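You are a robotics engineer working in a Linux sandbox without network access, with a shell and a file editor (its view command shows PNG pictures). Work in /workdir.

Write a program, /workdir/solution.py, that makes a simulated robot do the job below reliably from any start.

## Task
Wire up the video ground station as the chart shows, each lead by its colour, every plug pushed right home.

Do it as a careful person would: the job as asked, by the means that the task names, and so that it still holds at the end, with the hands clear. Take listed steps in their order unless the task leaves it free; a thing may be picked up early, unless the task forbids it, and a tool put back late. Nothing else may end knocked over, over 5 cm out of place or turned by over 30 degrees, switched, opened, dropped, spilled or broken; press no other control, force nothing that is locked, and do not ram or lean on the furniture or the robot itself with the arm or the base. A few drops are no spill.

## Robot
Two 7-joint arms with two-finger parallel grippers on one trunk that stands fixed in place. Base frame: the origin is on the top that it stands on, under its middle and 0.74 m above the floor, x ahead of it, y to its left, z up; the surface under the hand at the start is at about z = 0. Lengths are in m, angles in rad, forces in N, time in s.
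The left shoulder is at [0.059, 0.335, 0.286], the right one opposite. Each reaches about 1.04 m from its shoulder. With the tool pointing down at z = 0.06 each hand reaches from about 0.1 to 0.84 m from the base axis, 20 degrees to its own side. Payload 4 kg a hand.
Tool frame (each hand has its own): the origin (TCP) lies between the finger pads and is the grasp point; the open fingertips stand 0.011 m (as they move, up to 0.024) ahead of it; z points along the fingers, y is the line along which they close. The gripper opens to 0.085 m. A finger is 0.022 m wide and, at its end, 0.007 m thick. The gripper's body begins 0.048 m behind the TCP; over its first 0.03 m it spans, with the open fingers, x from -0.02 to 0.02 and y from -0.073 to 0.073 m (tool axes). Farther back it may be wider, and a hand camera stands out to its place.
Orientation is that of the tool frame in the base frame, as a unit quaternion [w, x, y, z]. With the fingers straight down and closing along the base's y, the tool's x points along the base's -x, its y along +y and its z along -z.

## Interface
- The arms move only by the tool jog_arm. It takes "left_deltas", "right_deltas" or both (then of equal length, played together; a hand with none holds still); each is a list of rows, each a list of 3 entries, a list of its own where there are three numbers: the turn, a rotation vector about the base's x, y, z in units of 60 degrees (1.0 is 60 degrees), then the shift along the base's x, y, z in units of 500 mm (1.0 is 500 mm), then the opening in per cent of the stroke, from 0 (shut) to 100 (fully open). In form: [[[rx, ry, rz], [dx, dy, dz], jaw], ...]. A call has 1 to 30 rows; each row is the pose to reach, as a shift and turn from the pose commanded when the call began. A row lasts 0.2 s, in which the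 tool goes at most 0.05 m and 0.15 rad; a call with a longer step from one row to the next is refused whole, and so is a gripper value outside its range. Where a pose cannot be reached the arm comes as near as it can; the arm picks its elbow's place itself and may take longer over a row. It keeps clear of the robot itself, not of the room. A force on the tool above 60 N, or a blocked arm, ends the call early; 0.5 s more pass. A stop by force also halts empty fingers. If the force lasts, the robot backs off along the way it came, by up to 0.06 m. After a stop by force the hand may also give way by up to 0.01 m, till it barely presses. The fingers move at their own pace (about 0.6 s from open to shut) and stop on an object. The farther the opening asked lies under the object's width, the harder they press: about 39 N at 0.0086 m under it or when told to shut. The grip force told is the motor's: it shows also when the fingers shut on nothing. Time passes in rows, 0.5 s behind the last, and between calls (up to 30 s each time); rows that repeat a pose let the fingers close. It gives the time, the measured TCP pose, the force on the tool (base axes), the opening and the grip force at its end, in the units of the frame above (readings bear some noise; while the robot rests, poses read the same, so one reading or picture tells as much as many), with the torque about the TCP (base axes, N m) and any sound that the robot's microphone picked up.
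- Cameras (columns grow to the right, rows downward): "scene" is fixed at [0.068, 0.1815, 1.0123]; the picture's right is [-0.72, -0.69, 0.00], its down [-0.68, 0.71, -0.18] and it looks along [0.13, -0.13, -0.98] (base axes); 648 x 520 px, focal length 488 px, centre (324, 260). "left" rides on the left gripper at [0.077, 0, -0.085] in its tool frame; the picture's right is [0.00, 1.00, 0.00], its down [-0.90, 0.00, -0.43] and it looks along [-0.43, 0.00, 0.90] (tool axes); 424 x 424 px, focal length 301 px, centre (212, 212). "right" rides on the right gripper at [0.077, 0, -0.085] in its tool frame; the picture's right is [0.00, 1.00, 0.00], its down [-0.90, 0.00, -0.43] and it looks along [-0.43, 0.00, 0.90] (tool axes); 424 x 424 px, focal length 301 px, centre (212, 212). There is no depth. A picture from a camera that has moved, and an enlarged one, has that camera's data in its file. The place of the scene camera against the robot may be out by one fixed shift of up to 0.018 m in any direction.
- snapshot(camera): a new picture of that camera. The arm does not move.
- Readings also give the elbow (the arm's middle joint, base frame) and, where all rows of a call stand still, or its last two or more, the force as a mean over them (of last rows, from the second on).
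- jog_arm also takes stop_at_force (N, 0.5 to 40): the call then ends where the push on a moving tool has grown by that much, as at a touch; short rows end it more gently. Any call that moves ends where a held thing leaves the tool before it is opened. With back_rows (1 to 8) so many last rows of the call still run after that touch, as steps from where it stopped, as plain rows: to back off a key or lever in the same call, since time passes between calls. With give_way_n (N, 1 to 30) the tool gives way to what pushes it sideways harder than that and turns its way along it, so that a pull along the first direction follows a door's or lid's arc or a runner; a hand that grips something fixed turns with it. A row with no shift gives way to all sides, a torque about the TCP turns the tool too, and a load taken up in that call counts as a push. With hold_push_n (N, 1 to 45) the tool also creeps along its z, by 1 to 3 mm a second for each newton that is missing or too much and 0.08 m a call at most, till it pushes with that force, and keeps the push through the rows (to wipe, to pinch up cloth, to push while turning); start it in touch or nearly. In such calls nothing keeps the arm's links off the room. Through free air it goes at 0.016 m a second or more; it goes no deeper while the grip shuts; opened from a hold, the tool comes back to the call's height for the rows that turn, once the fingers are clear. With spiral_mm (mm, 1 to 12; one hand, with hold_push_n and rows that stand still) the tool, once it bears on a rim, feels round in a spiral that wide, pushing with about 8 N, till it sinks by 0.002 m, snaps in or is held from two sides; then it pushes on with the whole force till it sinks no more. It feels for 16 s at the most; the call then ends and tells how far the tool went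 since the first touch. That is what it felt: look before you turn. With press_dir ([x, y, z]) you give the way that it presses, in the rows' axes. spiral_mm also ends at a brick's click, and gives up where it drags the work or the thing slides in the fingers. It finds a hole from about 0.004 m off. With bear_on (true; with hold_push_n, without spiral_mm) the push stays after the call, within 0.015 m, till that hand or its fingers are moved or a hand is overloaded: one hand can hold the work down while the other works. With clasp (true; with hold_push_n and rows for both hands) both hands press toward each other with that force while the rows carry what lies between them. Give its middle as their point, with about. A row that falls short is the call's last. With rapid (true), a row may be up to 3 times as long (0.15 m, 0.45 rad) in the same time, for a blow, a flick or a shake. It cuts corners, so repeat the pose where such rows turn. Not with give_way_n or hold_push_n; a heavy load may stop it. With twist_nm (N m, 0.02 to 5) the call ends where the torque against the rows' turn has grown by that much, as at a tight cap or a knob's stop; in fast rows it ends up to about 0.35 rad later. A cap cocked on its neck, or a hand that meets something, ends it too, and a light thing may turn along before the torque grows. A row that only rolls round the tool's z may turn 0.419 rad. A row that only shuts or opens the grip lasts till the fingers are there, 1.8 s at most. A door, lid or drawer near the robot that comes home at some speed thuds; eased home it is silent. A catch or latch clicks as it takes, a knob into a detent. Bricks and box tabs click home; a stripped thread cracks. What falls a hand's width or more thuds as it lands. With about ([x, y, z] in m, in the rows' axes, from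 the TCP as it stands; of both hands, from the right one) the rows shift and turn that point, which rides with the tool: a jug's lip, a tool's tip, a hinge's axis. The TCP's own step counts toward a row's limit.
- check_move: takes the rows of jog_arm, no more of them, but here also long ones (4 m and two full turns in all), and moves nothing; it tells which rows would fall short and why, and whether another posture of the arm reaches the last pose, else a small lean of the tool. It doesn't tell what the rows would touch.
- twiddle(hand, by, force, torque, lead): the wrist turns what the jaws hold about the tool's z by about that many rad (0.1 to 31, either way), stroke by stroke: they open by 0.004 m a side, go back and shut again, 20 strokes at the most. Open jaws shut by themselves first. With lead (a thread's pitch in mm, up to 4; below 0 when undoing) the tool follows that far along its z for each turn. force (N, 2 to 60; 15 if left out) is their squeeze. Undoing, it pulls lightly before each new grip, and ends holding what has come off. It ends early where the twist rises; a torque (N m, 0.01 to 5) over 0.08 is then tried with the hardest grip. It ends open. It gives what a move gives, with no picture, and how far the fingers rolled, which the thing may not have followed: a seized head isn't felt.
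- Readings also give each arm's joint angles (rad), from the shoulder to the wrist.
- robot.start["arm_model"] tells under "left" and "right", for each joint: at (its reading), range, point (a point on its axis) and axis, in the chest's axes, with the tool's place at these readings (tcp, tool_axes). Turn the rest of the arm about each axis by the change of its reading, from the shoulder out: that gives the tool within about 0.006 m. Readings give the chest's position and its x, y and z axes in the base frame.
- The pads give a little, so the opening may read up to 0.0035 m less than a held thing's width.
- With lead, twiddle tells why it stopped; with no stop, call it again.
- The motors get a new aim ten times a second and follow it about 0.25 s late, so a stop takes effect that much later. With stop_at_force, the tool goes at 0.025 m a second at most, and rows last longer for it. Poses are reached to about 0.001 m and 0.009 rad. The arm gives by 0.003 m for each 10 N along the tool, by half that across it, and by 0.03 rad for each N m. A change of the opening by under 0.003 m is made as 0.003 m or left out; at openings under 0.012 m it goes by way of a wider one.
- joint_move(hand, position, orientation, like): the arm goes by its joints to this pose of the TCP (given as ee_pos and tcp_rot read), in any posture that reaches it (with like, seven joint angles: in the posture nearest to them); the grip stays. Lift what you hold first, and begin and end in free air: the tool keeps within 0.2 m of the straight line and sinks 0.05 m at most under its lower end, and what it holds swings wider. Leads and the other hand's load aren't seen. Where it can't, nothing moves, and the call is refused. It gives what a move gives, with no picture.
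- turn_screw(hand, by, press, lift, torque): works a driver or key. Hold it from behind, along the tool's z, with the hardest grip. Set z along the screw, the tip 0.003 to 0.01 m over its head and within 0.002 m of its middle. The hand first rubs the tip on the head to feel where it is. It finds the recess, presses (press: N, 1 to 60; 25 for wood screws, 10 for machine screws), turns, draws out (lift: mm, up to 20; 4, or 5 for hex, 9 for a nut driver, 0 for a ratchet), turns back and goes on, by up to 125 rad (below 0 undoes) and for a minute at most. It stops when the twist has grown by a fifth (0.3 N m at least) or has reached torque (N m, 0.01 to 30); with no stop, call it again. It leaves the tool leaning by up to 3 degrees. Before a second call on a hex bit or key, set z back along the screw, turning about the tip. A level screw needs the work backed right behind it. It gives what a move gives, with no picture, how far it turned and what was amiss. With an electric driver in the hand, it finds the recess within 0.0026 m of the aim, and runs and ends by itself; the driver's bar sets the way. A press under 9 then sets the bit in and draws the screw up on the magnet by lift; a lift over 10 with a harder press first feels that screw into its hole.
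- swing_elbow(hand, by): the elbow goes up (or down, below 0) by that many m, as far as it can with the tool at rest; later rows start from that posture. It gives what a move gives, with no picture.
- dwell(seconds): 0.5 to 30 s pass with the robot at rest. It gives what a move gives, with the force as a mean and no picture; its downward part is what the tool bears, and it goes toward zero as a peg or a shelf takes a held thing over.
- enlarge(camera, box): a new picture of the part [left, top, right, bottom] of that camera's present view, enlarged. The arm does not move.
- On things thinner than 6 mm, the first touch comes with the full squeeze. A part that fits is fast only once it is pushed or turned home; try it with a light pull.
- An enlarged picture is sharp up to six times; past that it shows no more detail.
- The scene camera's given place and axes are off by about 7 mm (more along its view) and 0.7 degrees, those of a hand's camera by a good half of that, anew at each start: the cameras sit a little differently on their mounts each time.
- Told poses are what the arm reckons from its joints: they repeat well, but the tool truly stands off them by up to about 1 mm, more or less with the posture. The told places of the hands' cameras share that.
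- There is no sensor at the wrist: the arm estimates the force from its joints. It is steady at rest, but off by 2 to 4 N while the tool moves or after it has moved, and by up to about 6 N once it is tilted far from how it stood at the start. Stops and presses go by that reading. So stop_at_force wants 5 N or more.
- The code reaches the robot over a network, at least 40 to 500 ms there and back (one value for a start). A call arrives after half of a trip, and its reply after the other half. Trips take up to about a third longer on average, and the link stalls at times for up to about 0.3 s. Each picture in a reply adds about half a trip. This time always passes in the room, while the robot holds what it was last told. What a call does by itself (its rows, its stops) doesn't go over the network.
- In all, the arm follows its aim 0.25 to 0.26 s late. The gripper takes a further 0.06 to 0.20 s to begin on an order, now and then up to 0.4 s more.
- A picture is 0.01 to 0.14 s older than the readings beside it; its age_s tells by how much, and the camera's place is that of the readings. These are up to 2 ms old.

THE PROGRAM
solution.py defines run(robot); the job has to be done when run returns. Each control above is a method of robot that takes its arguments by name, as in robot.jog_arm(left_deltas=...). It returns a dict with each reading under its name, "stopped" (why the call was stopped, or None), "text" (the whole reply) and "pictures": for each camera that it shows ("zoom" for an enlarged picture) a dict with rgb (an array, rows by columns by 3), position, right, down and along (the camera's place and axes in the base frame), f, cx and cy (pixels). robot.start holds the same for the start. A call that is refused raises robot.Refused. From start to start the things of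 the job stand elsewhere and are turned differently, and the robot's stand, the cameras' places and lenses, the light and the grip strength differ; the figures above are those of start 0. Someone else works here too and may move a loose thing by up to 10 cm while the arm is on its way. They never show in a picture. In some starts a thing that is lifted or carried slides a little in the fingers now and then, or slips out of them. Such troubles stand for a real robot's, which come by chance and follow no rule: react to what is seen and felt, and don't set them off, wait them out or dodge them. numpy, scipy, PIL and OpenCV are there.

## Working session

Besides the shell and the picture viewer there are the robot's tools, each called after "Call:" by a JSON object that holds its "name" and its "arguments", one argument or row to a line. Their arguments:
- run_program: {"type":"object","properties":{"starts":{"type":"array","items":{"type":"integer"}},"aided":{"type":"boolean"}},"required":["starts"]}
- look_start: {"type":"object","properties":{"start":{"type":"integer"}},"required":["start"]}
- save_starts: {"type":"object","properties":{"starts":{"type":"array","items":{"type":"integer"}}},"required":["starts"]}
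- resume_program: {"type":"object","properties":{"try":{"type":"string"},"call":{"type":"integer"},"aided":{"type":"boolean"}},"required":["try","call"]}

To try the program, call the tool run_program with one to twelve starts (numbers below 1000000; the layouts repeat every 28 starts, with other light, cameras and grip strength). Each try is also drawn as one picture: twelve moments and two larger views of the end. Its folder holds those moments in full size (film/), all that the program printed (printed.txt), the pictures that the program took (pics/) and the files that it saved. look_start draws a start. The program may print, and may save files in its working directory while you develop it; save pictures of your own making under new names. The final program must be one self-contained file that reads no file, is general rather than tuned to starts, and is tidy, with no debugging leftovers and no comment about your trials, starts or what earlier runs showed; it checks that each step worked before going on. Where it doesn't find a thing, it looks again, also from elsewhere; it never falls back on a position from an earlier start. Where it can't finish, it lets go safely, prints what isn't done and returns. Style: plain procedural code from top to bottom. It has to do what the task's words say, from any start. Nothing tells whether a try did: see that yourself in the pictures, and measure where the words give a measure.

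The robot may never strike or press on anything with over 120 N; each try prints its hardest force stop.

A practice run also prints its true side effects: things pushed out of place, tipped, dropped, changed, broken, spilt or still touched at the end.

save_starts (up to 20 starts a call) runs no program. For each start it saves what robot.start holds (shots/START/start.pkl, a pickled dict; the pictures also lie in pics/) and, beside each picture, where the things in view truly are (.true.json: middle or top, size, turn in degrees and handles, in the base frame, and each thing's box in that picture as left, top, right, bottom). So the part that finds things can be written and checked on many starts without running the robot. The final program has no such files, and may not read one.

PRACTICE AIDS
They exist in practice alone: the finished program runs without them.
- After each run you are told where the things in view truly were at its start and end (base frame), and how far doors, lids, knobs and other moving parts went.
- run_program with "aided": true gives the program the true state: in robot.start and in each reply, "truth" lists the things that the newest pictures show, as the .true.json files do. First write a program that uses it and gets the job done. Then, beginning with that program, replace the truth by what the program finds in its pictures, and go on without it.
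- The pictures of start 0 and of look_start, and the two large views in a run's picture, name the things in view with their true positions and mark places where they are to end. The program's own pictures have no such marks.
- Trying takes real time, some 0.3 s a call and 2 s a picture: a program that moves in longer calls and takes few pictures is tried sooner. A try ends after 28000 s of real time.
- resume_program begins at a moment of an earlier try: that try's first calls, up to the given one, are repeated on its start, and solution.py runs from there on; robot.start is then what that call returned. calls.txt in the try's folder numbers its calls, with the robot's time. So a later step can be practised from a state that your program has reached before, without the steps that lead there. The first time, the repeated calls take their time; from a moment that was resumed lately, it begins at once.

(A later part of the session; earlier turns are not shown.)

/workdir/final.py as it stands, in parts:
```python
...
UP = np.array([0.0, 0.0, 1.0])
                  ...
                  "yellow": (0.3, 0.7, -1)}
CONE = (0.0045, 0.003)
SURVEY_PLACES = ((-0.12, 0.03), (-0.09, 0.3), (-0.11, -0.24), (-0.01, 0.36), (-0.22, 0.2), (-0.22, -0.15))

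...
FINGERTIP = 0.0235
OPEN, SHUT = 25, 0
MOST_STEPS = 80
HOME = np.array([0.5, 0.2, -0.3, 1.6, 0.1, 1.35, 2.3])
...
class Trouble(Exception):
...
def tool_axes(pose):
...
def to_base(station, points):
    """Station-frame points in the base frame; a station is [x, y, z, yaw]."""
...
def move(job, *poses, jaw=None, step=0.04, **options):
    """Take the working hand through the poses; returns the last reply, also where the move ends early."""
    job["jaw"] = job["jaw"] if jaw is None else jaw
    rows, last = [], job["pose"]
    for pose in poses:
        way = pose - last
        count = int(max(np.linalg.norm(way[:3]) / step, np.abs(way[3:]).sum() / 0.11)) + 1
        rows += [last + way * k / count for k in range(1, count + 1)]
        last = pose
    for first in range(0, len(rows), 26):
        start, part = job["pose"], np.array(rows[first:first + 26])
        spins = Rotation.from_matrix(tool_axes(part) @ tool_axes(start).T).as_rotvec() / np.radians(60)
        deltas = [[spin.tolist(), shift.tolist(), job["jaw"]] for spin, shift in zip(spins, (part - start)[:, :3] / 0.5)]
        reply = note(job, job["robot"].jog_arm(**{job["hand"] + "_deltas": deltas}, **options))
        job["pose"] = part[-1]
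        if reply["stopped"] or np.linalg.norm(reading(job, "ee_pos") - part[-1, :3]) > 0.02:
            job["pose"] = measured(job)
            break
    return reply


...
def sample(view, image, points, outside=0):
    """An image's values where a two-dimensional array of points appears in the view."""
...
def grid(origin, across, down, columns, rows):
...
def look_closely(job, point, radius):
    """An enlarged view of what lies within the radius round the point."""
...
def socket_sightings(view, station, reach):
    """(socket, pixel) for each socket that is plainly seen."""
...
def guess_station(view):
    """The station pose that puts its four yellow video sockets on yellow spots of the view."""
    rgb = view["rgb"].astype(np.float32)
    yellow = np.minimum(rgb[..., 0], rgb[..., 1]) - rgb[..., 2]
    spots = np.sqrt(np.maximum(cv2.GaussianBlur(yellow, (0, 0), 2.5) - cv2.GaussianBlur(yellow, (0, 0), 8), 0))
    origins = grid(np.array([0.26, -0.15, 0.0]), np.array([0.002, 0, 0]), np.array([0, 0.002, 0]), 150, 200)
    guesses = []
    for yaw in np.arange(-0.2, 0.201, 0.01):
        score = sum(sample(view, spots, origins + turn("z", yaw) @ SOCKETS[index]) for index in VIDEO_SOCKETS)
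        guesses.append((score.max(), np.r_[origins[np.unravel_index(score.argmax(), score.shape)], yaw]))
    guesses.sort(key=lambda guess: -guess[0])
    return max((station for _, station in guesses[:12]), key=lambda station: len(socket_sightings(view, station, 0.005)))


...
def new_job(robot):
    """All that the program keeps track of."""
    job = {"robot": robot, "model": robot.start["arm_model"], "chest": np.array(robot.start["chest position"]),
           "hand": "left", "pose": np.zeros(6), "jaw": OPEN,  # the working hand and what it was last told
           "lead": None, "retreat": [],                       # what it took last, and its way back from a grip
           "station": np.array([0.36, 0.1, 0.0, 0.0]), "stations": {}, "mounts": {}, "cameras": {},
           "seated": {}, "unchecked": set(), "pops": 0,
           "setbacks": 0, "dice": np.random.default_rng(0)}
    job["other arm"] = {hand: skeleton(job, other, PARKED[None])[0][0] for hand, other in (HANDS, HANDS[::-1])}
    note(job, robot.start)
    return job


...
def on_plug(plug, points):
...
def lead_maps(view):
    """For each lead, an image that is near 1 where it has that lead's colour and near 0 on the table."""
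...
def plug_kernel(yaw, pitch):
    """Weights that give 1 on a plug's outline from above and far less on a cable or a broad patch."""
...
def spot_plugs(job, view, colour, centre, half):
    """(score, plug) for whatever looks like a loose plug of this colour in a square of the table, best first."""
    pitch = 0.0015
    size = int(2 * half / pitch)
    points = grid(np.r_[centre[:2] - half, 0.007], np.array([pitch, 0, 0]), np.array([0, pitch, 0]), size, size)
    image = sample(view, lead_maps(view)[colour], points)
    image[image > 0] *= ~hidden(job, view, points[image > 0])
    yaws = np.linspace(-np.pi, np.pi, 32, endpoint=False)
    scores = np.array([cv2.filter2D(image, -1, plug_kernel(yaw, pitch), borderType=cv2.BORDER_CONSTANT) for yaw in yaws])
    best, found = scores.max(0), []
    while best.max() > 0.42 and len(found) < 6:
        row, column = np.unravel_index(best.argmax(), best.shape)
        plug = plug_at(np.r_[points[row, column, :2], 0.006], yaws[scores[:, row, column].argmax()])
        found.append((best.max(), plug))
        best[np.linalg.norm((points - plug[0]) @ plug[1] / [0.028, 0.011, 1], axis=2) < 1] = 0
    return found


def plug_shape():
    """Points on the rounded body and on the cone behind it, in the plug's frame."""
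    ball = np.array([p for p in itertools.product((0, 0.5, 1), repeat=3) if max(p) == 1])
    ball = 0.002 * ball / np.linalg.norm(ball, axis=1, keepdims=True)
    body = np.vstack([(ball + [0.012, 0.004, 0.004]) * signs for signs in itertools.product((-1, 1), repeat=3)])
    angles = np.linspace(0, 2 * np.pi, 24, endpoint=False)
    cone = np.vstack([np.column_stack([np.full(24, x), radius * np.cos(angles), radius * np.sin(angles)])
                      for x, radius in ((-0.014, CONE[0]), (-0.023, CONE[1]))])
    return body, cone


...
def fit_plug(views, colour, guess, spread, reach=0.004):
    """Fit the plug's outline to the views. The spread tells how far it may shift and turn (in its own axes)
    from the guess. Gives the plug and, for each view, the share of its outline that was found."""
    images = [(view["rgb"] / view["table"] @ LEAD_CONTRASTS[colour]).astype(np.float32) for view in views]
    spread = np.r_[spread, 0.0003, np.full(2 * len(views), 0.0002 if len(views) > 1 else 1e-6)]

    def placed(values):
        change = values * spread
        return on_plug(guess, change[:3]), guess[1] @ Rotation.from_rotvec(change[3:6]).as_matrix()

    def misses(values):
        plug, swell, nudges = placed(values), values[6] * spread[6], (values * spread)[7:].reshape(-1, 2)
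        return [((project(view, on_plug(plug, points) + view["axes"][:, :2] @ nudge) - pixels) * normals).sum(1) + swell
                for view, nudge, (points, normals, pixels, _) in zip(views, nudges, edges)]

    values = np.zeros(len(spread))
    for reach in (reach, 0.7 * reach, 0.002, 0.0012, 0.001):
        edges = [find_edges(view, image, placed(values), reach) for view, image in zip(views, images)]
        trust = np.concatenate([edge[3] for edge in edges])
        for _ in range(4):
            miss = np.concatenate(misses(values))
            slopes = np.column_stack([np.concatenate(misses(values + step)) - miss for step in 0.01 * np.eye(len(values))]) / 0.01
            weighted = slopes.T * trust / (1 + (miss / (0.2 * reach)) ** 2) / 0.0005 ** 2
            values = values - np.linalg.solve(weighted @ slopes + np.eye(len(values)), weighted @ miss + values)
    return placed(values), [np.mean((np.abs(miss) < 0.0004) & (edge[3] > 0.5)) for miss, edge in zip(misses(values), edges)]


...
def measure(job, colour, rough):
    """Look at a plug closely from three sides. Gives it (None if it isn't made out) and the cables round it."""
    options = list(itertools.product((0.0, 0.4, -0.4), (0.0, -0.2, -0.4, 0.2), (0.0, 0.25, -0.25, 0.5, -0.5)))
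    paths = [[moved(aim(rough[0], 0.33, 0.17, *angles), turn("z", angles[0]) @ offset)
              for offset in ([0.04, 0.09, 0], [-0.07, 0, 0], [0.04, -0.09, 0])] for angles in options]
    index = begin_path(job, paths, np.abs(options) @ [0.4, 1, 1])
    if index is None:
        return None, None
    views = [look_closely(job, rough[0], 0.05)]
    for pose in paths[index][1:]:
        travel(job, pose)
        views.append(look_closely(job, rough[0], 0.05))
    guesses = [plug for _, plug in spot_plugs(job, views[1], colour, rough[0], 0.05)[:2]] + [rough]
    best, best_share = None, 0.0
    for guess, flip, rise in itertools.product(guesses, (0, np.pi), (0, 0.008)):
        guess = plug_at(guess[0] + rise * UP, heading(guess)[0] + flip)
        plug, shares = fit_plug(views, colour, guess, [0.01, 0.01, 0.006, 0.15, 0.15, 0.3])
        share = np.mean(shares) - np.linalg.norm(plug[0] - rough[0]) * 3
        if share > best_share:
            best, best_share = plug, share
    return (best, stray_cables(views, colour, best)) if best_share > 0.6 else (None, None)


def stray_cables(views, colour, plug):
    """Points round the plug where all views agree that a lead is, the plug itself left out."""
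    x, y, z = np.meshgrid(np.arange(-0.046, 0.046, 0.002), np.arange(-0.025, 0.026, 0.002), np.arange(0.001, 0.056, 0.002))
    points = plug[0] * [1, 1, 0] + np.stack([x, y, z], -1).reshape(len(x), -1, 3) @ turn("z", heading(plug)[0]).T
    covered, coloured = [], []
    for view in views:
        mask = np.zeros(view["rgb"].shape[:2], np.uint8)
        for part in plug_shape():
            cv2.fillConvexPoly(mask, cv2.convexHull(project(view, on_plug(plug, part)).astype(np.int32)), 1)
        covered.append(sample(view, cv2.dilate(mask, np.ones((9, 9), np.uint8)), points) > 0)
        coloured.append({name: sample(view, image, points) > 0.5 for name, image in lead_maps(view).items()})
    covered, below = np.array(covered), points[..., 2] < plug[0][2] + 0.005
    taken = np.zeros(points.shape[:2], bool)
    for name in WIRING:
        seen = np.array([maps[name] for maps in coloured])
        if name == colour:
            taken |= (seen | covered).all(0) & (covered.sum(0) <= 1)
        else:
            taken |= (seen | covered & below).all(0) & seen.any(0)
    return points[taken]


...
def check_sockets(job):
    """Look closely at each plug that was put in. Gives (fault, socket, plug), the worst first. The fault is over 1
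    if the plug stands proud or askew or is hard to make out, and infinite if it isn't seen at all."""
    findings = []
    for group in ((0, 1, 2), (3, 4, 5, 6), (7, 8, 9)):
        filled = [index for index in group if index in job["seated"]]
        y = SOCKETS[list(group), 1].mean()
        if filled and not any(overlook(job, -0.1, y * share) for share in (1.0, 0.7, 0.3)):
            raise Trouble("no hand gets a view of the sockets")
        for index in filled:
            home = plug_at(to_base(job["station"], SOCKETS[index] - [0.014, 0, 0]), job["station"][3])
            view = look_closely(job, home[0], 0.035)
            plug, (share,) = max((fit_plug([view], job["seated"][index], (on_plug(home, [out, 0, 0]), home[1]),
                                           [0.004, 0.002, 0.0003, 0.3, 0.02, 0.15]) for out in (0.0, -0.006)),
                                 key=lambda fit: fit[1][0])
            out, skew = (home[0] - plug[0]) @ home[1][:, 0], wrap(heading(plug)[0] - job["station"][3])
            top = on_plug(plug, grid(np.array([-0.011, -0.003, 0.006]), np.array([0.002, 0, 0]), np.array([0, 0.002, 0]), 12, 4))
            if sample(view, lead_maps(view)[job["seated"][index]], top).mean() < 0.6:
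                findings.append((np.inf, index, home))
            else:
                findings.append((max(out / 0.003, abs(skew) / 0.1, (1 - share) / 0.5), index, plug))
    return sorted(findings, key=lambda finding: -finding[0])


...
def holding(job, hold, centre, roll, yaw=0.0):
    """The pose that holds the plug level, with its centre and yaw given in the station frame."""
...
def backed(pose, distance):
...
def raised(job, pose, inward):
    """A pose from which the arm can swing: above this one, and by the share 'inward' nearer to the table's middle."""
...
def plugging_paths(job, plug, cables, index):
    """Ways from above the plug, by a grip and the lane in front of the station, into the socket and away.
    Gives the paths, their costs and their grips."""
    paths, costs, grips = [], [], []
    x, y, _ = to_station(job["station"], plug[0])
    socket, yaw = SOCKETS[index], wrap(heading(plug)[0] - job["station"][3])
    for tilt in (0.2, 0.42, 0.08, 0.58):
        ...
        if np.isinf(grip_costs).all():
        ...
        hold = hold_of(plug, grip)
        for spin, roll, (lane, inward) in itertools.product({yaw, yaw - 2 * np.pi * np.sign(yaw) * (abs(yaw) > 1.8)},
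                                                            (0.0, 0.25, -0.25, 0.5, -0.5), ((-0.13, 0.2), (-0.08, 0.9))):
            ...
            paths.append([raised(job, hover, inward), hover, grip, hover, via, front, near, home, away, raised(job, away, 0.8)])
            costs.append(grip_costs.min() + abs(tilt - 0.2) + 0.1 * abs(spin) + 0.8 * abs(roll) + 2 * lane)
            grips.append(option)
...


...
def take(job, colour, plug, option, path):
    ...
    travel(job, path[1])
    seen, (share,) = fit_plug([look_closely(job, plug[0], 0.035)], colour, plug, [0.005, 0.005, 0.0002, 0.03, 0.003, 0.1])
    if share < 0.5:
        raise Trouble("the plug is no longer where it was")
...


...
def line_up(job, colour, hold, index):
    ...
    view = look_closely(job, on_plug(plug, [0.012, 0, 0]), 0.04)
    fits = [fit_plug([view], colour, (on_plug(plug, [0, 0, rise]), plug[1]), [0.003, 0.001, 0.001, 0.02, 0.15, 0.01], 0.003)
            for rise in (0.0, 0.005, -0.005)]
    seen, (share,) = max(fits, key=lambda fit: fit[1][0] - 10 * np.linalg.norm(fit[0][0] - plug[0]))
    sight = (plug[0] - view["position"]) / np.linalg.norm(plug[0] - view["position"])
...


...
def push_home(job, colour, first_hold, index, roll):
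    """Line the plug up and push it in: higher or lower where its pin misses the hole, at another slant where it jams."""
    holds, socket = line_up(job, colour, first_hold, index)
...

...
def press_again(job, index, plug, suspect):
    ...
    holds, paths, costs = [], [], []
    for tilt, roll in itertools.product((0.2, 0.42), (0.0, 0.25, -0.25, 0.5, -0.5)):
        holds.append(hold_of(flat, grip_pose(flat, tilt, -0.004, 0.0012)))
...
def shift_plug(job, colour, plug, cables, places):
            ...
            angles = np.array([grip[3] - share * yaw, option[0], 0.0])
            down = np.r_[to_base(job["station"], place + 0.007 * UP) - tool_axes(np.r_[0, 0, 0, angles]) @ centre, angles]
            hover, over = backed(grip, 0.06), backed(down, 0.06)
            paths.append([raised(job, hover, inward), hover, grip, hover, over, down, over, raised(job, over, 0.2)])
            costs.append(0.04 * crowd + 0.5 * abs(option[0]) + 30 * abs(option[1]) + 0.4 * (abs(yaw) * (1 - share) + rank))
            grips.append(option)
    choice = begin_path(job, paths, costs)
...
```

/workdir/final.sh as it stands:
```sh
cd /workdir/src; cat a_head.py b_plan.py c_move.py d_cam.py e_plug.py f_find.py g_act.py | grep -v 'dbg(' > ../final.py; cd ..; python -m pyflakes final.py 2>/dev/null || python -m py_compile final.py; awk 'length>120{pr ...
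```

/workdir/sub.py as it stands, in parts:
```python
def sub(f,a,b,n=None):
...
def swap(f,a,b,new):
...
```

```bash
cd /workdir && cat > ed8.py <<'E'
from sub import *
sub('c_move.py','''        deltas = [[spin.tolist(), shift.tolist(), job["jaw"]] for spin, shift in zip(spins, (part - start)[:, :3] / 0.5)]
''','''        shifts = (part - start)[:, :3] / 0.5
        deltas = [[spin, shift, job["jaw"]] for spin, shift in zip(spins.tolist(), shifts.tolist())]
''')
sub('d_cam.py','''    guesses.sort(key=lambda guess: -guess[0])
    return max((station for _, station in guesses[:12]), key=lambda station: len(socket_sightings(view, station, 0.005)))
''','''    likely = [station for _, station in sorted(guesses, key=lambda guess: -guess[0])[:12]]
    return max(likely, key=lambda station: len(socket_sightings(view, station, 0.005)))
''')
sub('d_cam.py','''           "station": np.array([0.36, 0.1, 0.0, 0.0]), "stations": {}, "mounts": {}, "cameras": {},
           "seated": {}, "unchecked": set(), "pops": 0,
           "setbacks": 0, "dice": np.random.default_rng(0)}
''','''           "station": np.array([0.36, 0.1, 0.0, 0.0]),        # only places the keep-out boxes until it is found
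           "stations": {}, "mounts": {}, "cameras": {},       # what each hand's calibration gave
           "seated": {}, "unchecked": set(), "pops": 0,       # sockets filled, those not yet inspected, pops heard
           "setbacks": 0, "dice": np.random.default_rng(0)}
''')
sub('e_plug.py','''    scores = np.array([cv2.filter2D(image, -1, plug_kernel(yaw, pitch), borderType=cv2.BORDER_CONSTANT) for yaw in yaws])
''','''    kernels = [plug_kernel(yaw, pitch) for yaw in yaws]
    scores = np.array([cv2.filter2D(image, -1, kernel, borderType=cv2.BORDER_CONSTANT) for kernel in kernels])
''')
sub('e_plug.py','''            slopes = np.column_stack([np.concatenate(misses(values + step)) - miss for step in 0.01 * np.eye(len(values))]) / 0.01
''','''            steps = 0.01 * np.eye(len(values))
            slopes = np.column_stack([np.concatenate(misses(values + step)) - miss for step in steps]) / 0.01
''')
sub('e_plug.py','''    return placed(values), [np.mean((np.abs(miss) < 0.0004) & (edge[3] > 0.5)) for miss, edge in zip(misses(values), edges)]
''','''    shares = [np.mean((np.abs(miss) < 0.0004) & (edge[3] > 0.5)) for miss, edge in zip(misses(values), edges)]
    return placed(values), shares
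''')
sub('f_find.py','''    x, y, z = np.meshgrid(np.arange(-0.046, 0.046, 0.002), np.arange(-0.025, 0.026, 0.002), np.arange(0.001, 0.056, 0.002))
''','''    x, y, z = np.meshgrid(*(np.arange(*span, 0.002) for span in ((-0.046, 0.046), (-0.025, 0.026), (0.001, 0.056))))
''')
sub('f_find.py','''            top = on_plug(plug, grid(np.array([-0.011, -0.003, 0.006]), np.array([0.002, 0, 0]), np.array([0, 0.002, 0]), 12, 4))
            if sample(view, lead_maps(view)[job["seated"][index]], top).mean() < 0.6:
''','''            if sample(view, lead_maps(view)[job["seated"][index]], on_plug(plug, top)).mean() < 0.6:
''')
sub('f_find.py','''    findings = []
''','''    findings = []
    top = grid(np.array([-0.011, -0.003, 0.006]), np.array([0.002, 0, 0]), np.array([0, 0.002, 0]), 12, 4)
''')
swap('g_act.py','''        for spin, roll, (lane, inward) in''','''            costs.append(grip_costs.min()''','''        spins = {yaw, yaw - 2 * np.pi * np.sign(yaw) * (abs(yaw) > 1.8)}
        for spin, roll, (lane, inward) in itertools.product(spins, ROLLS, ((-0.13, 0.2), (-0.08, 0.9))):
            grip = np.r_[grip[:3], job["station"][3] + spin, grip[4:]]
            between = [np.clip(x, -0.16, lane), y + 0.35 * (socket[1] - y), 0.075]
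            via = holding(job, hold, between, 0.4 * roll, 0.6 * spin)
            front = holding(job, hold, [lane, socket[1], 0.075], roll)
            near, home = (holding(job, hold, socket + [depth, 0, 0], roll) for depth in (-0.044, -0.014))
            hover, away = backed(grip, 0.05), backed(home, 0.04)
            paths.append([raised(job, hover, inward), hover, grip, hover, via, front, near, home, away,
                          raised(job, away, 0.8)])
''')
sub('g_act.py','itertools.product((0.2, 0.42), (0.0, 0.25, -0.25, 0.5, -0.5))','itertools.product((0.2, 0.42), ROLLS)')
sub('f_find.py','(0.0, -0.2, -0.4, 0.2), (0.0, 0.25, -0.25, 0.5, -0.5))','(0.0, -0.2, -0.4, 0.2), ROLLS)')
sub('a_head.py','''OPEN, SHUT = 25, 0
''','''ROLLS = (0.0, 0.25, -0.25, 0.5, -0.5)
OPEN, SHUT = 25, 0
''')
sub('a_head.py','''CONE = (0.0045, 0.003)
''','')
sub('e_plug.py','((-0.014, CONE[0]), (-0.023, CONE[1]))','((-0.014, 0.0045), (-0.023, 0.003))')
sub('g_act.py','''    seen, (share,) = fit_plug([look_closely(job, plug[0], 0.035)], colour, plug, [0.005, 0.005, 0.0002, 0.03, 0.003, 0.1])
''','''    view = look_closely(job, plug[0], 0.035)
    seen, (share,) = fit_plug([view], colour, plug, [0.005, 0.005, 0.0002, 0.03, 0.003, 0.1])
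''')
sub('g_act.py','''    fits = [fit_plug([view], colour, (on_plug(plug, [0, 0, rise]), plug[1]), [0.003, 0.001, 0.001, 0.02, 0.15, 0.01], 0.003)
            for rise in (0.0, 0.005, -0.005)]
''','''    guesses = [(on_plug(plug, [0, 0, rise]), plug[1]) for rise in (0.0, 0.005, -0.005)]
    fits = [fit_plug([view], colour, guess, [0.003, 0.001, 0.001, 0.02, 0.15, 0.01], 0.003) for guess in guesses]
''')
sub('g_act.py','Line the plug up and push it in: higher or lower where its pin misses the hole, at another slant where it jams.','Line the plug up and push it in: higher or lower where its pin misses, at another slant where it jams.')
sub('g_act.py','''            down = np.r_[to_base(job["station"], place + 0.007 * UP) - tool_axes(np.r_[0, 0, 0, angles]) @ centre, angles]
''','''            laid = to_base(job["station"], place + 0.007 * UP)
            down = np.r_[laid - tool_axes(np.r_[0, 0, 0, angles]) @ centre, angles]
''')
sub('g_act.py','''            costs.append(0.04 * crowd + 0.5 * abs(option[0]) + 30 * abs(option[1]) + 0.4 * (abs(yaw) * (1 - share) + rank))
''','''            costs.append(0.04 * crowd + np.abs(option[:2]) @ [0.5, 30] + 0.4 * (abs(yaw) * (1 - share) + rank))
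''')
E
python ed8.py && grep -n CONE src/*.py; bash final.sh && bash build.sh && python - <<'E'
import ast,builtins,symtable
s=open('/workdir/final.py').read(); t=ast.parse(s)
defs={n.name for n in t.body if isinstance(n,(ast.FunctionDef,ast.ClassDef))}
glob={x.id for n in t.body if isinstance(n,ast.Assign) for tt in n.targets for x in ast.walk(tt) if isinstance(x,ast.Name)}
used=[n.id for n in ast.walk(t) if isinstance(n,ast.Name) and isinstance(n.ctx,ast.Load)]
print('unused',[d for d in defs|glob if d not in used])
def walk(tb):
    for sy in tb.get_symbols():
        if sy.is_global() and sy.get_name() not in defs|glob|set(dir(builtins))|{'np','cv2','itertools','contextlib','least_squares','Rotation'}: print('undefined',tb.get_name(),sy.get_name())
    for c in tb.get_children(): walk(c)
walk(symtable.symtable(s,'f','exec'))
for f in t.body:
    if isinstance(f,ast.FunctionDef):
        st={n.id for n in ast.walk(f) if isinstance(n,ast.Name) and isinstance(n.ctx,ast.Store)}|{a.arg for a in f.args.args}
        ld={n.id for n in ast.walk(f) if isinstance(n,ast.Name) and isinstance(n.ctx,ast.Load)}
        if st-ld-{'_'}: print('unused local',f.name,st-ld-{'_'})
E
```

```text
1373 final.py
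unused []
undefined top y
undefined top s
undefined top x
undefined top z
undefined top r
```

Call:
{"name": "run_program", "arguments": {
  "starts": [401,402,404,407,410,411,412,415,418,420,423,429]
}}

```text
start 401: the program ran to its end; ended at 949 s after 461 calls; force stops 0; side effects: none; picture: runs/025_start401/film.png
truly, at the start (base frame, m): white power plug middle [0.313, 0.371, 0.006], turned -104.0 degrees; white power plug middle [0.301, 0.323, 0.006], turned -104.0 degrees; green video lead middle [0.183, 0.161, 0.002]; green video plug middle [0.293, 0.221, 0.006], turned -73.0 degrees; green video plug middle [0.307, 0.173, 0.006], turned -74.0 degrees; orange power lead middle [0.189, 0.065, 0.006]; orange power plug middle [0.293, 0.074, 0.006], turned -95.0 degrees; orange power plug middle [0.284, 0.026, 0.006], turned -100.0 degrees; red power lead middle [0.163, 0.021, 0.003]; red power plug middle [0.277, -0.018, 0.006], turned -120.0 degrees; red power plug middle [0.252, -0.061, 0.006], turned -120.0 degrees; yellow video lead middle [0.259, -0.151, 0.003]; yellow video plug middle [0.355, -0.147, 0.006], turned -102.0 degrees; yellow video plug middle [0.344, -0.195, 0.006], turned -102.0 degrees; wiring chart middle [0.586, 0.11, 0.133], turned -90.0 degrees
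truly, at the end (base frame, m): white power lead middle [0.291, 0.074, 0.023]; white power plug middle [0.376, 0.132, 0.048], turned -90.0 degrees; white power plug middle [0.376, 0.02, 0.048], turned -90.0 degrees; green video lead middle [0.264, 0.033, 0.018]; green video plug middle [0.378, 0.175, 0.048], turned -90.0 degrees; green video plug middle [0.378, -0.11, 0.048], turned -90.0 degrees; orange power lead middle [0.28, -0.091, 0.024]; orange power plug middle [0.376, -0.023, 0.048], turned -90.0 degrees; orange power plug middle [0.376, -0.155, 0.048], turned -90.0 degrees; red power lead middle [0.262, 0.197, 0.017]; red power plug middle [0.376, 0.332, 0.048], turned -90.0 degrees; red power plug middle [0.376, 0.063, 0.048], turned -90.0 degrees; yellow video lead middle [0.306, 0.238, 0.031]; yellow video plug middle [0.379, 0.218, 0.048], turned -90.0 degrees; yellow video plug middle [0.378, 0.288, 0.048], turned -90.0 degrees
real time 984 calls 461 troubles 0

start 402: the program ran to its end; ended at 838 s after 450 calls; force stops 0; side effects: none; picture: runs/025_start402/film.png
truly, at the start (base frame, m): white power lead middle [0.345, 0.395, 0.003]; white power plug middle [0.439, 0.397, 0.006], turned -104.0 degrees; white power plug middle [0.427, 0.349, 0.006], turned -104.0 degrees; green video lead middle [0.218, 0.164, 0.002]; green video plug middle [0.334, 0.191, 0.006], turned -85.0 degrees; green video plug middle [0.341, 0.143, 0.006], turned -95.0 degrees; orange power lead middle [0.201, 0.02, 0.002]; orange power plug middle [0.301, 0.038, 0.006], turned -93.0 degrees; orange power plug middle [0.3, -0.012, 0.006], turned -97.0 degrees; red power lead middle [0.195, -0.112, 0.002]; red power plug middle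 [0.316, -0.117, 0.006], turned -104.0 degrees; red power plug middle [0.304, -0.166, 0.006], turned -104.0 degrees; yellow video lead middle [0.226, -0.336, 0.003]; yellow video plug middle [0.312, -0.304, 0.006], turned -73.0 degrees; yellow video plug middle [0.327, -0.352, 0.006], turned -73.0 degrees; wiring chart middle [0.586, 0.06, 0.133], turned -90.0 degrees
truly, at the end (base frame, m): white power lead middle [0.291, 0.024, 0.023]; white power plug middle [0.376, 0.082, 0.048], turned -90.0 degrees; white power plug middle [0.376, -0.03, 0.047], turned -90.0 degrees; green video lead middle [0.264, -0.013, 0.018]; green video plug middle [0.379, 0.125, 0.048], turned -90.0 degrees; green video plug middle [0.378, -0.16, 0.048], turned -90.0 degrees; orange power lead middle [0.281, -0.139, 0.024]; orange power plug middle [0.376, -0.073, 0.048], turned -90.0 degrees; orange power plug middle [0.376, -0.205, 0.048], turned -90.0 degrees; red power lead middle [0.262, 0.144, 0.023]; red power plug middle [0.376, 0.282, 0.048], turned 90.0 degrees; red power plug middle [0.376, 0.013, 0.048], turned -90.0 degrees; yellow video lead middle [0.289, 0.224, 0.04]; yellow video plug middle [0.379, 0.238, 0.048], turned -90.0 degrees; yellow video plug middle [0.378, 0.168, 0.048], turned -90.0 degrees
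real time 940 calls 450 troubles 0

start 404: the program ran to its end; ended at 1161 s after 497 calls; force stops 0; side effects: none; picture: runs/025_start404/film.png
truly, at the start (base frame, m): white power lead middle [0.246, 0.41, 0.003]; white power plug middle [0.338, 0.429, 0.006], turned -94.0 degrees; white power plug middle [0.335, 0.379, 0.006], turned -94.0 degrees; green video lead middle [0.258, 0.242, 0.002]; green video plug middle [0.379, 0.215, 0.006], turned -114.0 degrees; green video plug middle [0.358, 0.17, 0.006], turned -114.0 degrees; orange power lead middle [0.284, -0.031, 0.002]; orange power plug middle [0.36, 0.039, 0.006], turned -61.0 degrees; orange power plug middle [0.383, -0.005, 0.006], turned -61.0 degrees; red power lead middle [0.265, -0.101, 0.005]; red power plug middle [0.396, -0.065, 0.006], turned -84.0 degrees; red power plug middle [0.401, -0.115, 0.006], turned -84.0 degrees; yellow video lead middle [0.24, -0.172, 0.003]; yellow video plug middle [0.335, -0.154, 0.006], turned -95.0 degrees; yellow video plug middle [0.331, -0.204, 0.006], turned -95.0 degrees; wiring chart middle [0.636, 0.11, 0.133], turned -90.0 degrees
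truly, at the end (base frame, m): white power lead middle [0.341, 0.074, 0.023]; white power plug middle [0.426, 0.132, 0.048], turned -90.0 degrees; white power plug middle [0.426, 0.02, 0.048], turned -90.0 degrees; green video lead middle [0.314, 0.028, 0.018]; green video plug middle [0.428, 0.175, 0.048], turned -90.0 degrees; green video plug middle [0.428, -0.11, 0.048], turned -90.0 degrees; orange power lead middle [0.331, -0.09, 0.023]; orange power plug middle [0.426, -0.023, 0.048], turned -90.0 degrees; orange power plug middle [0.426, -0.155, 0.048], turned -90.0 degrees; red power lead middle [0.304, 0.195, 0.02]; red power plug middle [0.426, 0.332, 0.048], turned -90.0 degrees; red power plug middle [0.426, 0.063, 0.048], turned -90.0 degrees; yellow video lead middle [0.359, 0.23, 0.037]; yellow video plug middle [0.429, 0.218, 0.048], turned -90.0 degrees; yellow video plug middle [0.428, 0.288, 0.048], turned -90.0 degrees
Setback: the fingers met something on the way down
real time 1128 calls 497 troubles 1

start 407: the program ran to its end; ended at 791 s after 379 calls; force stops 0; side effects: none; picture: runs/025_start407/film.png
truly, at the start (base frame, m): white power lead middle [0.193, 0.395, 0.003]; white power plug middle [0.287, 0.388, 0.006], turned -110.0 degrees; white power plug middle [0.27, 0.341, 0.006], turned -110.0 degrees; green video lead middle [0.219, 0.12, 0.003]; green video plug middle [0.314, 0.199, 0.006], turned -61.0 degrees; green video plug middle [0.338, 0.155, 0.006], turned -61.0 degrees; orange power lead middle [0.235, 0.048, 0.004]; orange power plug middle [0.344, 0.037, 0.006], turned -111.0 degrees; orange power plug middle [0.313, -0.008, 0.006], turned -105.0 degrees; red power lead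 middle [0.187, -0.062, 0.003]; red power plug middle [0.303, -0.098, 0.006], turned -119.0 degrees; red power plug middle [0.279, -0.144, 0.006], turned -120.0 degrees; yellow video lead middle [0.256, -0.234, 0.003]; yellow video plug middle [0.349, -0.258, 0.006], turned -119.0 degrees; yellow video plug middle [0.325, -0.302, 0.006], turned -119.0 degrees; wiring chart middle [0.586, 0.06, 0.133], turned -90.0 degrees
truly, at the end (base frame, m): white power lead middle [0.291, 0.024, 0.023]; white power plug middle [0.376, 0.082, 0.048], turned -90.0 degrees; white power plug middle [0.376, -0.03, 0.048], turned -90.0 degrees; green video lead middle [0.275, -0.033, 0.022]; green video plug middle [0.379, 0.125, 0.048], turned -90.0 degrees; green video plug middle [0.378, -0.16, 0.048], turned -90.0 degrees; orange power lead middle [0.284, -0.147, 0.033]; orange power plug middle [0.376, -0.073, 0.048], turned -90.0 degrees; orange power plug middle [0.376, -0.205, 0.048], turned -90.0 degrees; red power lead middle [0.263, 0.154, 0.017]; red power plug middle [0.376, 0.282, 0.048], turned -90.0 degrees; red power plug middle [0.376, 0.013, 0.048], turned -90.0 degrees; yellow video lead middle [0.299, 0.192, 0.035]; yellow video plug middle [0.378, 0.168, 0.048], turned 147.0 degrees; yellow video plug middle [0.378, 0.238, 0.048], turned -89.0 degrees
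real time 878 calls 379 troubles 0

start 410: the program ran to its end; ended at 876 s after 393 calls; force stops 0; side effects: none; picture: runs/025_start410/film.png
truly, at the start (base frame, m): white power lead middle [0.271, 0.38, 0.003]; white power plug middle [0.364, 0.395, 0.006], turned -96.0 degrees; white power plug middle [0.358, 0.346, 0.006], turned -96.0 degrees; green video lead middle [0.177, 0.179, 0.002]; green video plug middle [0.3, 0.19, 0.006], turned -96.0 degrees; green video plug middle [0.294, 0.14, 0.006], turned -96.0 degrees; orange power lead middle [0.211, 0.051, 0.002]; orange power plug middle [0.31, 0.077, 0.006], turned -89.0 degrees; orange power plug middle [0.311, 0.027, 0.006], turned -89.0 degrees; red power lead middle [0.232, -0.019, 0.003]; red power plug middle [0.361, -0.059, 0.006], turned -118.0 degrees; red power plug middle [0.337, -0.103, 0.006], turned -118.0 degrees; yellow video lead middle [0.142, -0.23, 0.003]; yellow video plug middle [0.237, -0.248, 0.006], turned -116.0 degrees; yellow video plug middle [0.215, -0.293, 0.006], turned -116.0 degrees; wiring chart middle [0.587, 0.017, 0.133], turned -89.0 degrees
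truly, at the end (base frame, m): white power lead middle [0.291, 0.025, 0.023]; white power plug middle [0.376, 0.082, 0.048], turned -90.0 degrees; white power plug middle [0.376, -0.03, 0.048], turned -90.0 degrees; green video lead middle [0.263, -0.011, 0.019]; green video plug middle [0.378, 0.125, 0.048], turned -90.0 degrees; green video plug middle [0.378, -0.16, 0.048], turned -90.0 degrees; orange power lead middle [0.28, -0.138, 0.023]; orange power plug middle [0.376, -0.073, 0.048], turned -90.0 degrees; orange power plug middle [0.376, -0.205, 0.048], turned -90.0 degrees; red power lead middle [0.259, 0.147, 0.022]; red power plug middle [0.376, 0.282, 0.048], turned 90.0 degrees; red power plug middle [0.376, 0.013, 0.048], turned -90.0 degrees; yellow video lead middle [0.287, 0.211, 0.036]; yellow video plug middle [0.379, 0.238, 0.048], turned -90.0 degrees; yellow video plug middle [0.378, 0.168, 0.048], turned -90.0 degrees
real time 908 calls 393 troubles 0

start 411: the program ran to its end; ended at 883 s after 451 calls; force stops 0; side effects: none; picture: runs/025_start411/film.png
truly, at the start (base frame, m): white power lead middle [0.278, 0.38, 0.003]; white power plug middle [0.367, 0.411, 0.006], turned -86.0 degrees; white power plug middle [0.371, 0.361, 0.006], turned -86.0 degrees; green video lead middle [0.121, 0.138, 0.002]; green video plug middle [0.256, 0.194, 0.006], turned -76.0 degrees; green video plug middle [0.222, 0.128, 0.006], turned -78.0 degrees; orange power lead middle [0.241, 0.053, 0.002]; orange power plug middle [0.345, 0.046, 0.006], turned -103.0 degrees; orange power plug middle [0.327, 0.001, 0.006], turned -109.0 degrees; red power lead middle [0.219, -0.139, 0.004]; red power plug middle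 [0.332, -0.094, 0.006], turned -81.0 degrees; red power plug middle [0.338, -0.144, 0.006], turned -82.0 degrees; yellow video lead middle [0.24, -0.261, 0.004]; yellow video plug middle [0.338, -0.263, 0.006], turned -102.0 degrees; yellow video plug middle [0.322, -0.31, 0.006], turned -106.0 degrees; wiring chart middle [0.586, 0.06, 0.133], turned -90.0 degrees
truly, at the end (base frame, m): white power lead middle [0.292, 0.024, 0.022]; white power plug middle [0.376, 0.082, 0.048], turned -90.0 degrees; white power plug middle [0.376, -0.03, 0.048], turned -90.0 degrees; green video lead middle [0.264, -0.021, 0.018]; green video plug middle [0.378, 0.125, 0.048], turned -90.0 degrees; green video plug middle [0.378, -0.16, 0.048], turned -90.0 degrees; orange power lead middle [0.28, -0.139, 0.024]; orange power plug middle [0.376, -0.073, 0.048], turned -90.0 degrees; orange power plug middle [0.376, -0.205, 0.048], turned -90.0 degrees; red power lead middle [0.267, 0.131, 0.016]; red power plug middle [0.376, 0.282, 0.048], turned -90.0 degrees; red power plug middle [0.376, 0.013, 0.048], turned -90.0 degrees; yellow video lead middle [0.307, 0.184, 0.04]; yellow video plug middle [0.379, 0.238, 0.048], turned 90.0 degrees; yellow video plug middle [0.379, 0.168, 0.048], turned 90.0 degrees
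real time 987 calls 451 troubles 0

start 412: the program ran to its end; ended at 787 s after 409 calls; force stops 0; side effects: none; picture: runs/025_start412/film.png
truly, at the start (base frame, m): white power lead middle [0.236, 0.336, 0.004]; white power plug middle [0.331, 0.33, 0.006], turned -111.0 degrees; white power plug middle [0.312, 0.282, 0.006], turned -108.0 degrees; green video lead middle [0.232, 0.228, 0.003]; green video plug middle [0.357, 0.234, 0.006], turned -99.0 degrees; green video plug middle [0.346, 0.183, 0.006], turned -94.0 degrees; orange power lead middle [0.216, 0.126, 0.003]; orange power plug middle [0.314, 0.133, 0.006], turned -103.0 degrees; orange power plug middle [0.313, 0.075, 0.006], turned -106.0 degrees; red power lead middle [0.19, -0.004, 0.002]; red power plug middle [0.304, -0.046, 0.006], turned -122.0 degrees; red power plug middle [0.277, -0.088, 0.006], turned -122.0 degrees; yellow video lead middle [0.209, -0.227, 0.003]; yellow video plug middle [0.298, -0.191, 0.006], turned -83.0 degrees; yellow video plug middle [0.304, -0.24, 0.006], turned -83.0 degrees; wiring chart middle [0.586, 0.06, 0.133], turned -90.0 degrees
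truly, at the end (base frame, m): white power lead middle [0.291, 0.023, 0.023]; white power plug middle [0.376, 0.082, 0.048], turned -90.0 degrees; white power plug middle [0.376, -0.03, 0.048], turned -90.0 degrees; green video lead middle [0.274, -0.027, 0.019]; green video plug middle [0.378, 0.125, 0.048], turned -90.0 degrees; green video plug middle [0.378, -0.16, 0.048], turned -90.0 degrees; orange power lead middle [0.282, -0.153, 0.023]; orange power plug middle [0.376, -0.073, 0.048], turned -90.0 degrees; orange power plug middle [0.376, -0.205, 0.048], turned -90.0 degrees; red power lead middle [0.263, 0.145, 0.016]; red power plug middle [0.376, 0.282, 0.048], turned -90.0 degrees; red power plug middle [0.376, 0.013, 0.048], turned -90.0 degrees; yellow video lead middle [0.304, 0.195, 0.026]; yellow video plug middle [0.378, 0.168, 0.048], turned -90.0 degrees; yellow video plug middle [0.378, 0.238, 0.048], turned -90.0 degrees
real time 857 calls 409 troubles 0

start 415: the program ran to its end; ended at 897 s after 381 calls; force stops 0; side effects: none; picture: runs/025_start415/film.png
truly, at the start (base frame, m): white power lead middle [0.305, 0.349, 0.003]; white power plug middle [0.395, 0.378, 0.006], turned -88.0 degrees; white power plug middle [0.397, 0.328, 0.006], turned -88.0 degrees; green video lead middle [0.264, 0.194, 0.002]; green video plug middle [0.363, 0.268, 0.006], turned -65.0 degrees; green video plug middle [0.384, 0.223, 0.006], turned -65.0 degrees; orange power lead middle [0.231, 0.058, 0.002]; orange power plug middle [0.333, 0.063, 0.006], turned -101.0 degrees; orange power plug middle [0.323, 0.014, 0.006], turned -101.0 degrees; red power lead middle [0.224, -0.109, 0.002]; red power plug middle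 [0.337, -0.065, 0.006], turned -81.0 degrees; red power plug middle [0.346, -0.114, 0.006], turned -81.0 degrees; yellow video lead middle [0.281, -0.232, 0.003]; yellow video plug middle [0.376, -0.244, 0.006], turned -112.0 degrees; yellow video plug middle [0.358, -0.29, 0.006], turned -112.0 degrees; wiring chart middle [0.636, 0.11, 0.133], turned -90.0 degrees
truly, at the end (base frame, m): white power lead middle [0.34, 0.075, 0.024]; white power plug middle [0.426, 0.132, 0.048], turned -90.0 degrees; white power plug middle [0.426, 0.02, 0.048], turned -90.0 degrees; green video lead middle [0.313, 0.033, 0.018]; green video plug middle [0.429, 0.175, 0.048], turned -90.0 degrees; green video plug middle [0.428, -0.11, 0.048], turned -90.0 degrees; orange power lead middle [0.33, -0.09, 0.024]; orange power plug middle [0.426, -0.023, 0.048], turned -90.0 degrees; orange power plug middle [0.426, -0.155, 0.048], turned -90.0 degrees; red power lead middle [0.313, 0.195, 0.017]; red power plug middle [0.426, 0.332, 0.048], turned -90.0 degrees; red power plug middle [0.426, 0.063, 0.048], turned -90.0 degrees; yellow video lead middle [0.34, 0.253, 0.024]; yellow video plug middle [0.429, 0.288, 0.048], turned -90.0 degrees; yellow video plug middle [0.429, 0.218, 0.048], turned -90.0 degrees
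real time 882 calls 381 troubles 0

start 418: the program ran to its end; ended at 1087 s after 542 calls; force stops 0; side effects: none; picture: runs/025_start418/film.png
truly, at the start (base frame, m): white power lead middle [0.262, 0.41, 0.003]; white power plug middle [0.346, 0.451, 0.006], turned -79.0 degrees; white power plug middle [0.356, 0.402, 0.006], turned -79.0 degrees; green video lead middle [0.119, 0.171, 0.003]; green video plug middle [0.213, 0.251, 0.006], turned -60.0 degrees; green video plug middle [0.238, 0.208, 0.006], turned -62.0 degrees; orange power lead middle [0.206, 0.099, 0.002]; orange power plug middle [0.301, 0.139, 0.006], turned -82.0 degrees; orange power plug middle [0.309, 0.089, 0.006], turned -82.0 degrees; red power lead middle [0.195, -0.029, 0.002]; red power plug middle [0.299, 0.034, 0.006], turned -71.0 degrees; red power plug middle [0.315, -0.013, 0.006], turned -71.0 degrees; yellow video lead middle [0.211, -0.22, 0.003]; yellow video plug middle [0.275, -0.148, 0.006], turned -57.0 degrees; yellow video plug middle [0.302, -0.19, 0.006], turned -57.0 degrees; wiring chart middle [0.536, 0.11, 0.133], turned -90.0 degrees
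truly, at the end (base frame, m): white power lead middle [0.242, 0.071, 0.023]; white power plug middle [0.326, 0.132, 0.048], turned -90.0 degrees; white power plug middle [0.326, 0.02, 0.048], turned -90.0 degrees; green video lead middle [0.215, 0.044, 0.018]; green video plug middle [0.328, 0.175, 0.048], turned -90.0 degrees; green video plug middle [0.328, -0.11, 0.048], turned -90.0 degrees; orange power lead middle [0.23, -0.088, 0.023]; orange power plug middle [0.326, -0.023, 0.048], turned -90.0 degrees; orange power plug middle [0.326, -0.155, 0.048], turned -90.0 degrees; red power lead middle [0.219, 0.195, 0.03]; red power plug middle [0.326, 0.332, 0.048], turned 90.0 degrees; red power plug middle [0.326, 0.063, 0.048], turned -90.0 degrees; yellow video lead middle [0.247, 0.244, 0.033]; yellow video plug middle [0.329, 0.218, 0.048], turned 32.0 degrees; yellow video plug middle [0.329, 0.288, 0.048], turned -90.0 degrees
real time 1157 calls 542 troubles 0

start 420: the program ran to its end; ended at 741 s after 377 calls; force stops 0; side effects: none; picture: runs/025_start420/film.png
truly, at the start (base frame, m): white power lead middle [0.249, 0.396, 0.003]; white power plug middle [0.339, 0.367, 0.006], turned -123.0 degrees; white power plug middle [0.312, 0.325, 0.006], turned -123.0 degrees; green video lead middle [0.114, 0.078, 0.003]; green video plug middle [0.201, 0.173, 0.006], turned -54.0 degrees; green video plug middle [0.225, 0.121, 0.006], turned -52.0 degrees; orange power lead middle [0.203, -0.017, 0.004]; orange power plug middle [0.306, -0.006, 0.006], turned -95.0 degrees; orange power plug middle [0.298, -0.056, 0.006], turned -101.0 degrees; red power lead middle [0.194, -0.149, 0.002]; red power plug middle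 [0.316, -0.139, 0.006], turned -94.0 degrees; red power plug middle [0.307, -0.188, 0.006], turned -100.0 degrees; yellow video lead middle [0.262, -0.251, 0.003]; yellow video plug middle [0.358, -0.24, 0.006], turned -99.0 degrees; yellow video plug middle [0.35, -0.29, 0.006], turned -99.0 degrees; wiring chart middle [0.586, 0.06, 0.133], turned -90.0 degrees
truly, at the end (base frame, m): white power lead middle [0.291, 0.024, 0.023]; white power plug middle [0.376, 0.082, 0.048], turned -90.0 degrees; white power plug middle [0.376, -0.03, 0.048], turned -90.0 degrees; green video lead middle [0.273, 0.001, 0.018]; green video plug middle [0.379, 0.125, 0.048], turned -90.0 degrees; green video plug middle [0.378, -0.16, 0.048], turned -90.0 degrees; orange power lead middle [0.281, -0.135, 0.022]; orange power plug middle [0.376, -0.073, 0.048], turned -90.0 degrees; orange power plug middle [0.376, -0.205, 0.048], turned -90.0 degrees; red power lead middle [0.27, 0.168, 0.018]; red power plug middle [0.376, 0.282, 0.048], turned -90.0 degrees; red power plug middle [0.376, 0.013, 0.048], turned -90.0 degrees; yellow video lead middle [0.324, 0.18, 0.052]; yellow video plug middle [0.379, 0.168, 0.048], turned 67.0 degrees; yellow video plug middle [0.377, 0.238, 0.048], turned -89.0 degrees
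real time 843 calls 377 troubles 0

start 423: the program ran to its end; ended at 850 s after 354 calls; force stops 0; side effects: none; picture: runs/025_start423/film.png
truly, at the start (base frame, m): white power lead middle [0.296, 0.391, 0.003]; white power plug middle [0.369, 0.45, 0.006], turned -67.0 degrees; white power plug middle [0.389, 0.404, 0.006], turned -67.0 degrees; green video lead middle [0.212, 0.276, 0.002]; green video plug middle [0.335, 0.268, 0.006], turned -105.0 degrees; green video plug middle [0.322, 0.22, 0.006], turned -105.0 degrees; orange power lead middle [0.283, 0.146, 0.002]; orange power plug middle [0.383, 0.169, 0.006], turned -91.0 degrees; orange power plug middle [0.383, 0.119, 0.006], turned -91.0 degrees; red power lead middle [0.229, -0.078, 0.002]; red power plug middle [0.349, -0.061, 0.006], turned -94.0 degrees; red power plug middle [0.346, -0.111, 0.006], turned -94.0 degrees; yellow video lead middle [0.309, -0.248, 0.003]; yellow video plug middle [0.388, -0.193, 0.006], turned -70.0 degrees; yellow video plug middle [0.405, -0.24, 0.006], turned -70.0 degrees; wiring chart middle [0.636, 0.11, 0.133], turned -90.0 degrees
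truly, at the end (base frame, m): white power lead middle [0.341, 0.073, 0.023]; white power plug middle [0.426, 0.132, 0.048], turned -90.0 degrees; white power plug middle [0.426, 0.02, 0.048], turned -90.0 degrees; green video lead middle [0.314, 0.034, 0.017]; green video plug middle [0.429, 0.175, 0.048], turned -90.0 degrees; green video plug middle [0.428, -0.11, 0.048], turned -90.0 degrees; orange power lead middle [0.33, -0.088, 0.024]; orange power plug middle [0.426, -0.023, 0.048], turned -90.0 degrees; orange power plug middle [0.426, -0.155, 0.048], turned -90.0 degrees; red power lead middle [0.314, 0.196, 0.017]; red power plug middle [0.426, 0.332, 0.049], turned -90.0 degrees; red power plug middle [0.426, 0.063, 0.048], turned -90.0 degrees; yellow video lead middle [0.356, 0.242, 0.028]; yellow video plug middle [0.429, 0.218, 0.048], turned -90.0 degrees; yellow video plug middle [0.429, 0.288, 0.048], turned -90.0 degrees
real time 876 calls 354 troubles 0

start 429: the program ran to its end; ended at 1023 s after 533 calls; force stops 0; side effects: none; picture: runs/025_start429/film.png
truly, at the start (base frame, m): white power lead middle [0.218, 0.369, 0.003]; white power plug middle [0.313, 0.371, 0.006], turned -104.0 degrees; white power plug middle [0.301, 0.323, 0.006], turned -104.0 degrees; green video lead middle [0.183, 0.161, 0.002]; green video plug middle [0.293, 0.221, 0.006], turned -73.0 degrees; green video plug middle [0.307, 0.173, 0.006], turned -74.0 degrees; orange power lead middle [0.189, 0.065, 0.006]; orange power plug middle [0.293, 0.074, 0.006], turned -95.0 degrees; orange power plug middle [0.284, 0.026, 0.006], turned -100.0 degrees; red power lead middle [0.163, 0.021, 0.003]; red power plug middle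 [0.277, -0.018, 0.006], turned -120.0 degrees; red power plug middle [0.252, -0.061, 0.006], turned -120.0 degrees; yellow video lead middle [0.259, -0.151, 0.003]; yellow video plug middle [0.355, -0.147, 0.006], turned -102.0 degrees; yellow video plug middle [0.344, -0.195, 0.006], turned -102.0 degrees; wiring chart middle [0.586, 0.11, 0.133], turned -90.0 degrees
truly, at the end (base frame, m): white power lead middle [0.291, 0.073, 0.023]; white power plug middle [0.376, 0.132, 0.048], turned -90.0 degrees; white power plug middle [0.376, 0.02, 0.048], turned -90.0 degrees; green video lead middle [0.264, 0.029, 0.017]; green video plug middle [0.379, 0.175, 0.048], turned -90.0 degrees; green video plug middle [0.378, -0.11, 0.048], turned -90.0 degrees; orange power lead middle [0.28, -0.091, 0.024]; orange power plug middle [0.376, -0.023, 0.048], turned -89.0 degrees; orange power plug middle [0.376, -0.155, 0.048], turned -90.0 degrees; red power lead middle [0.267, 0.202, 0.036]; red power plug middle [0.376, 0.332, 0.048], turned 90.0 degrees; red power plug middle [0.376, 0.063, 0.048], turned -90.0 degrees; yellow video lead middle [0.297, 0.243, 0.033]; yellow video plug middle [0.379, 0.218, 0.048], turned 61.0 degrees; yellow video plug middle [0.379, 0.288, 0.048], turned -90.0 degrees
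Setback: no hand can get at the red lead
real time 1096 calls 533 troubles 1
```

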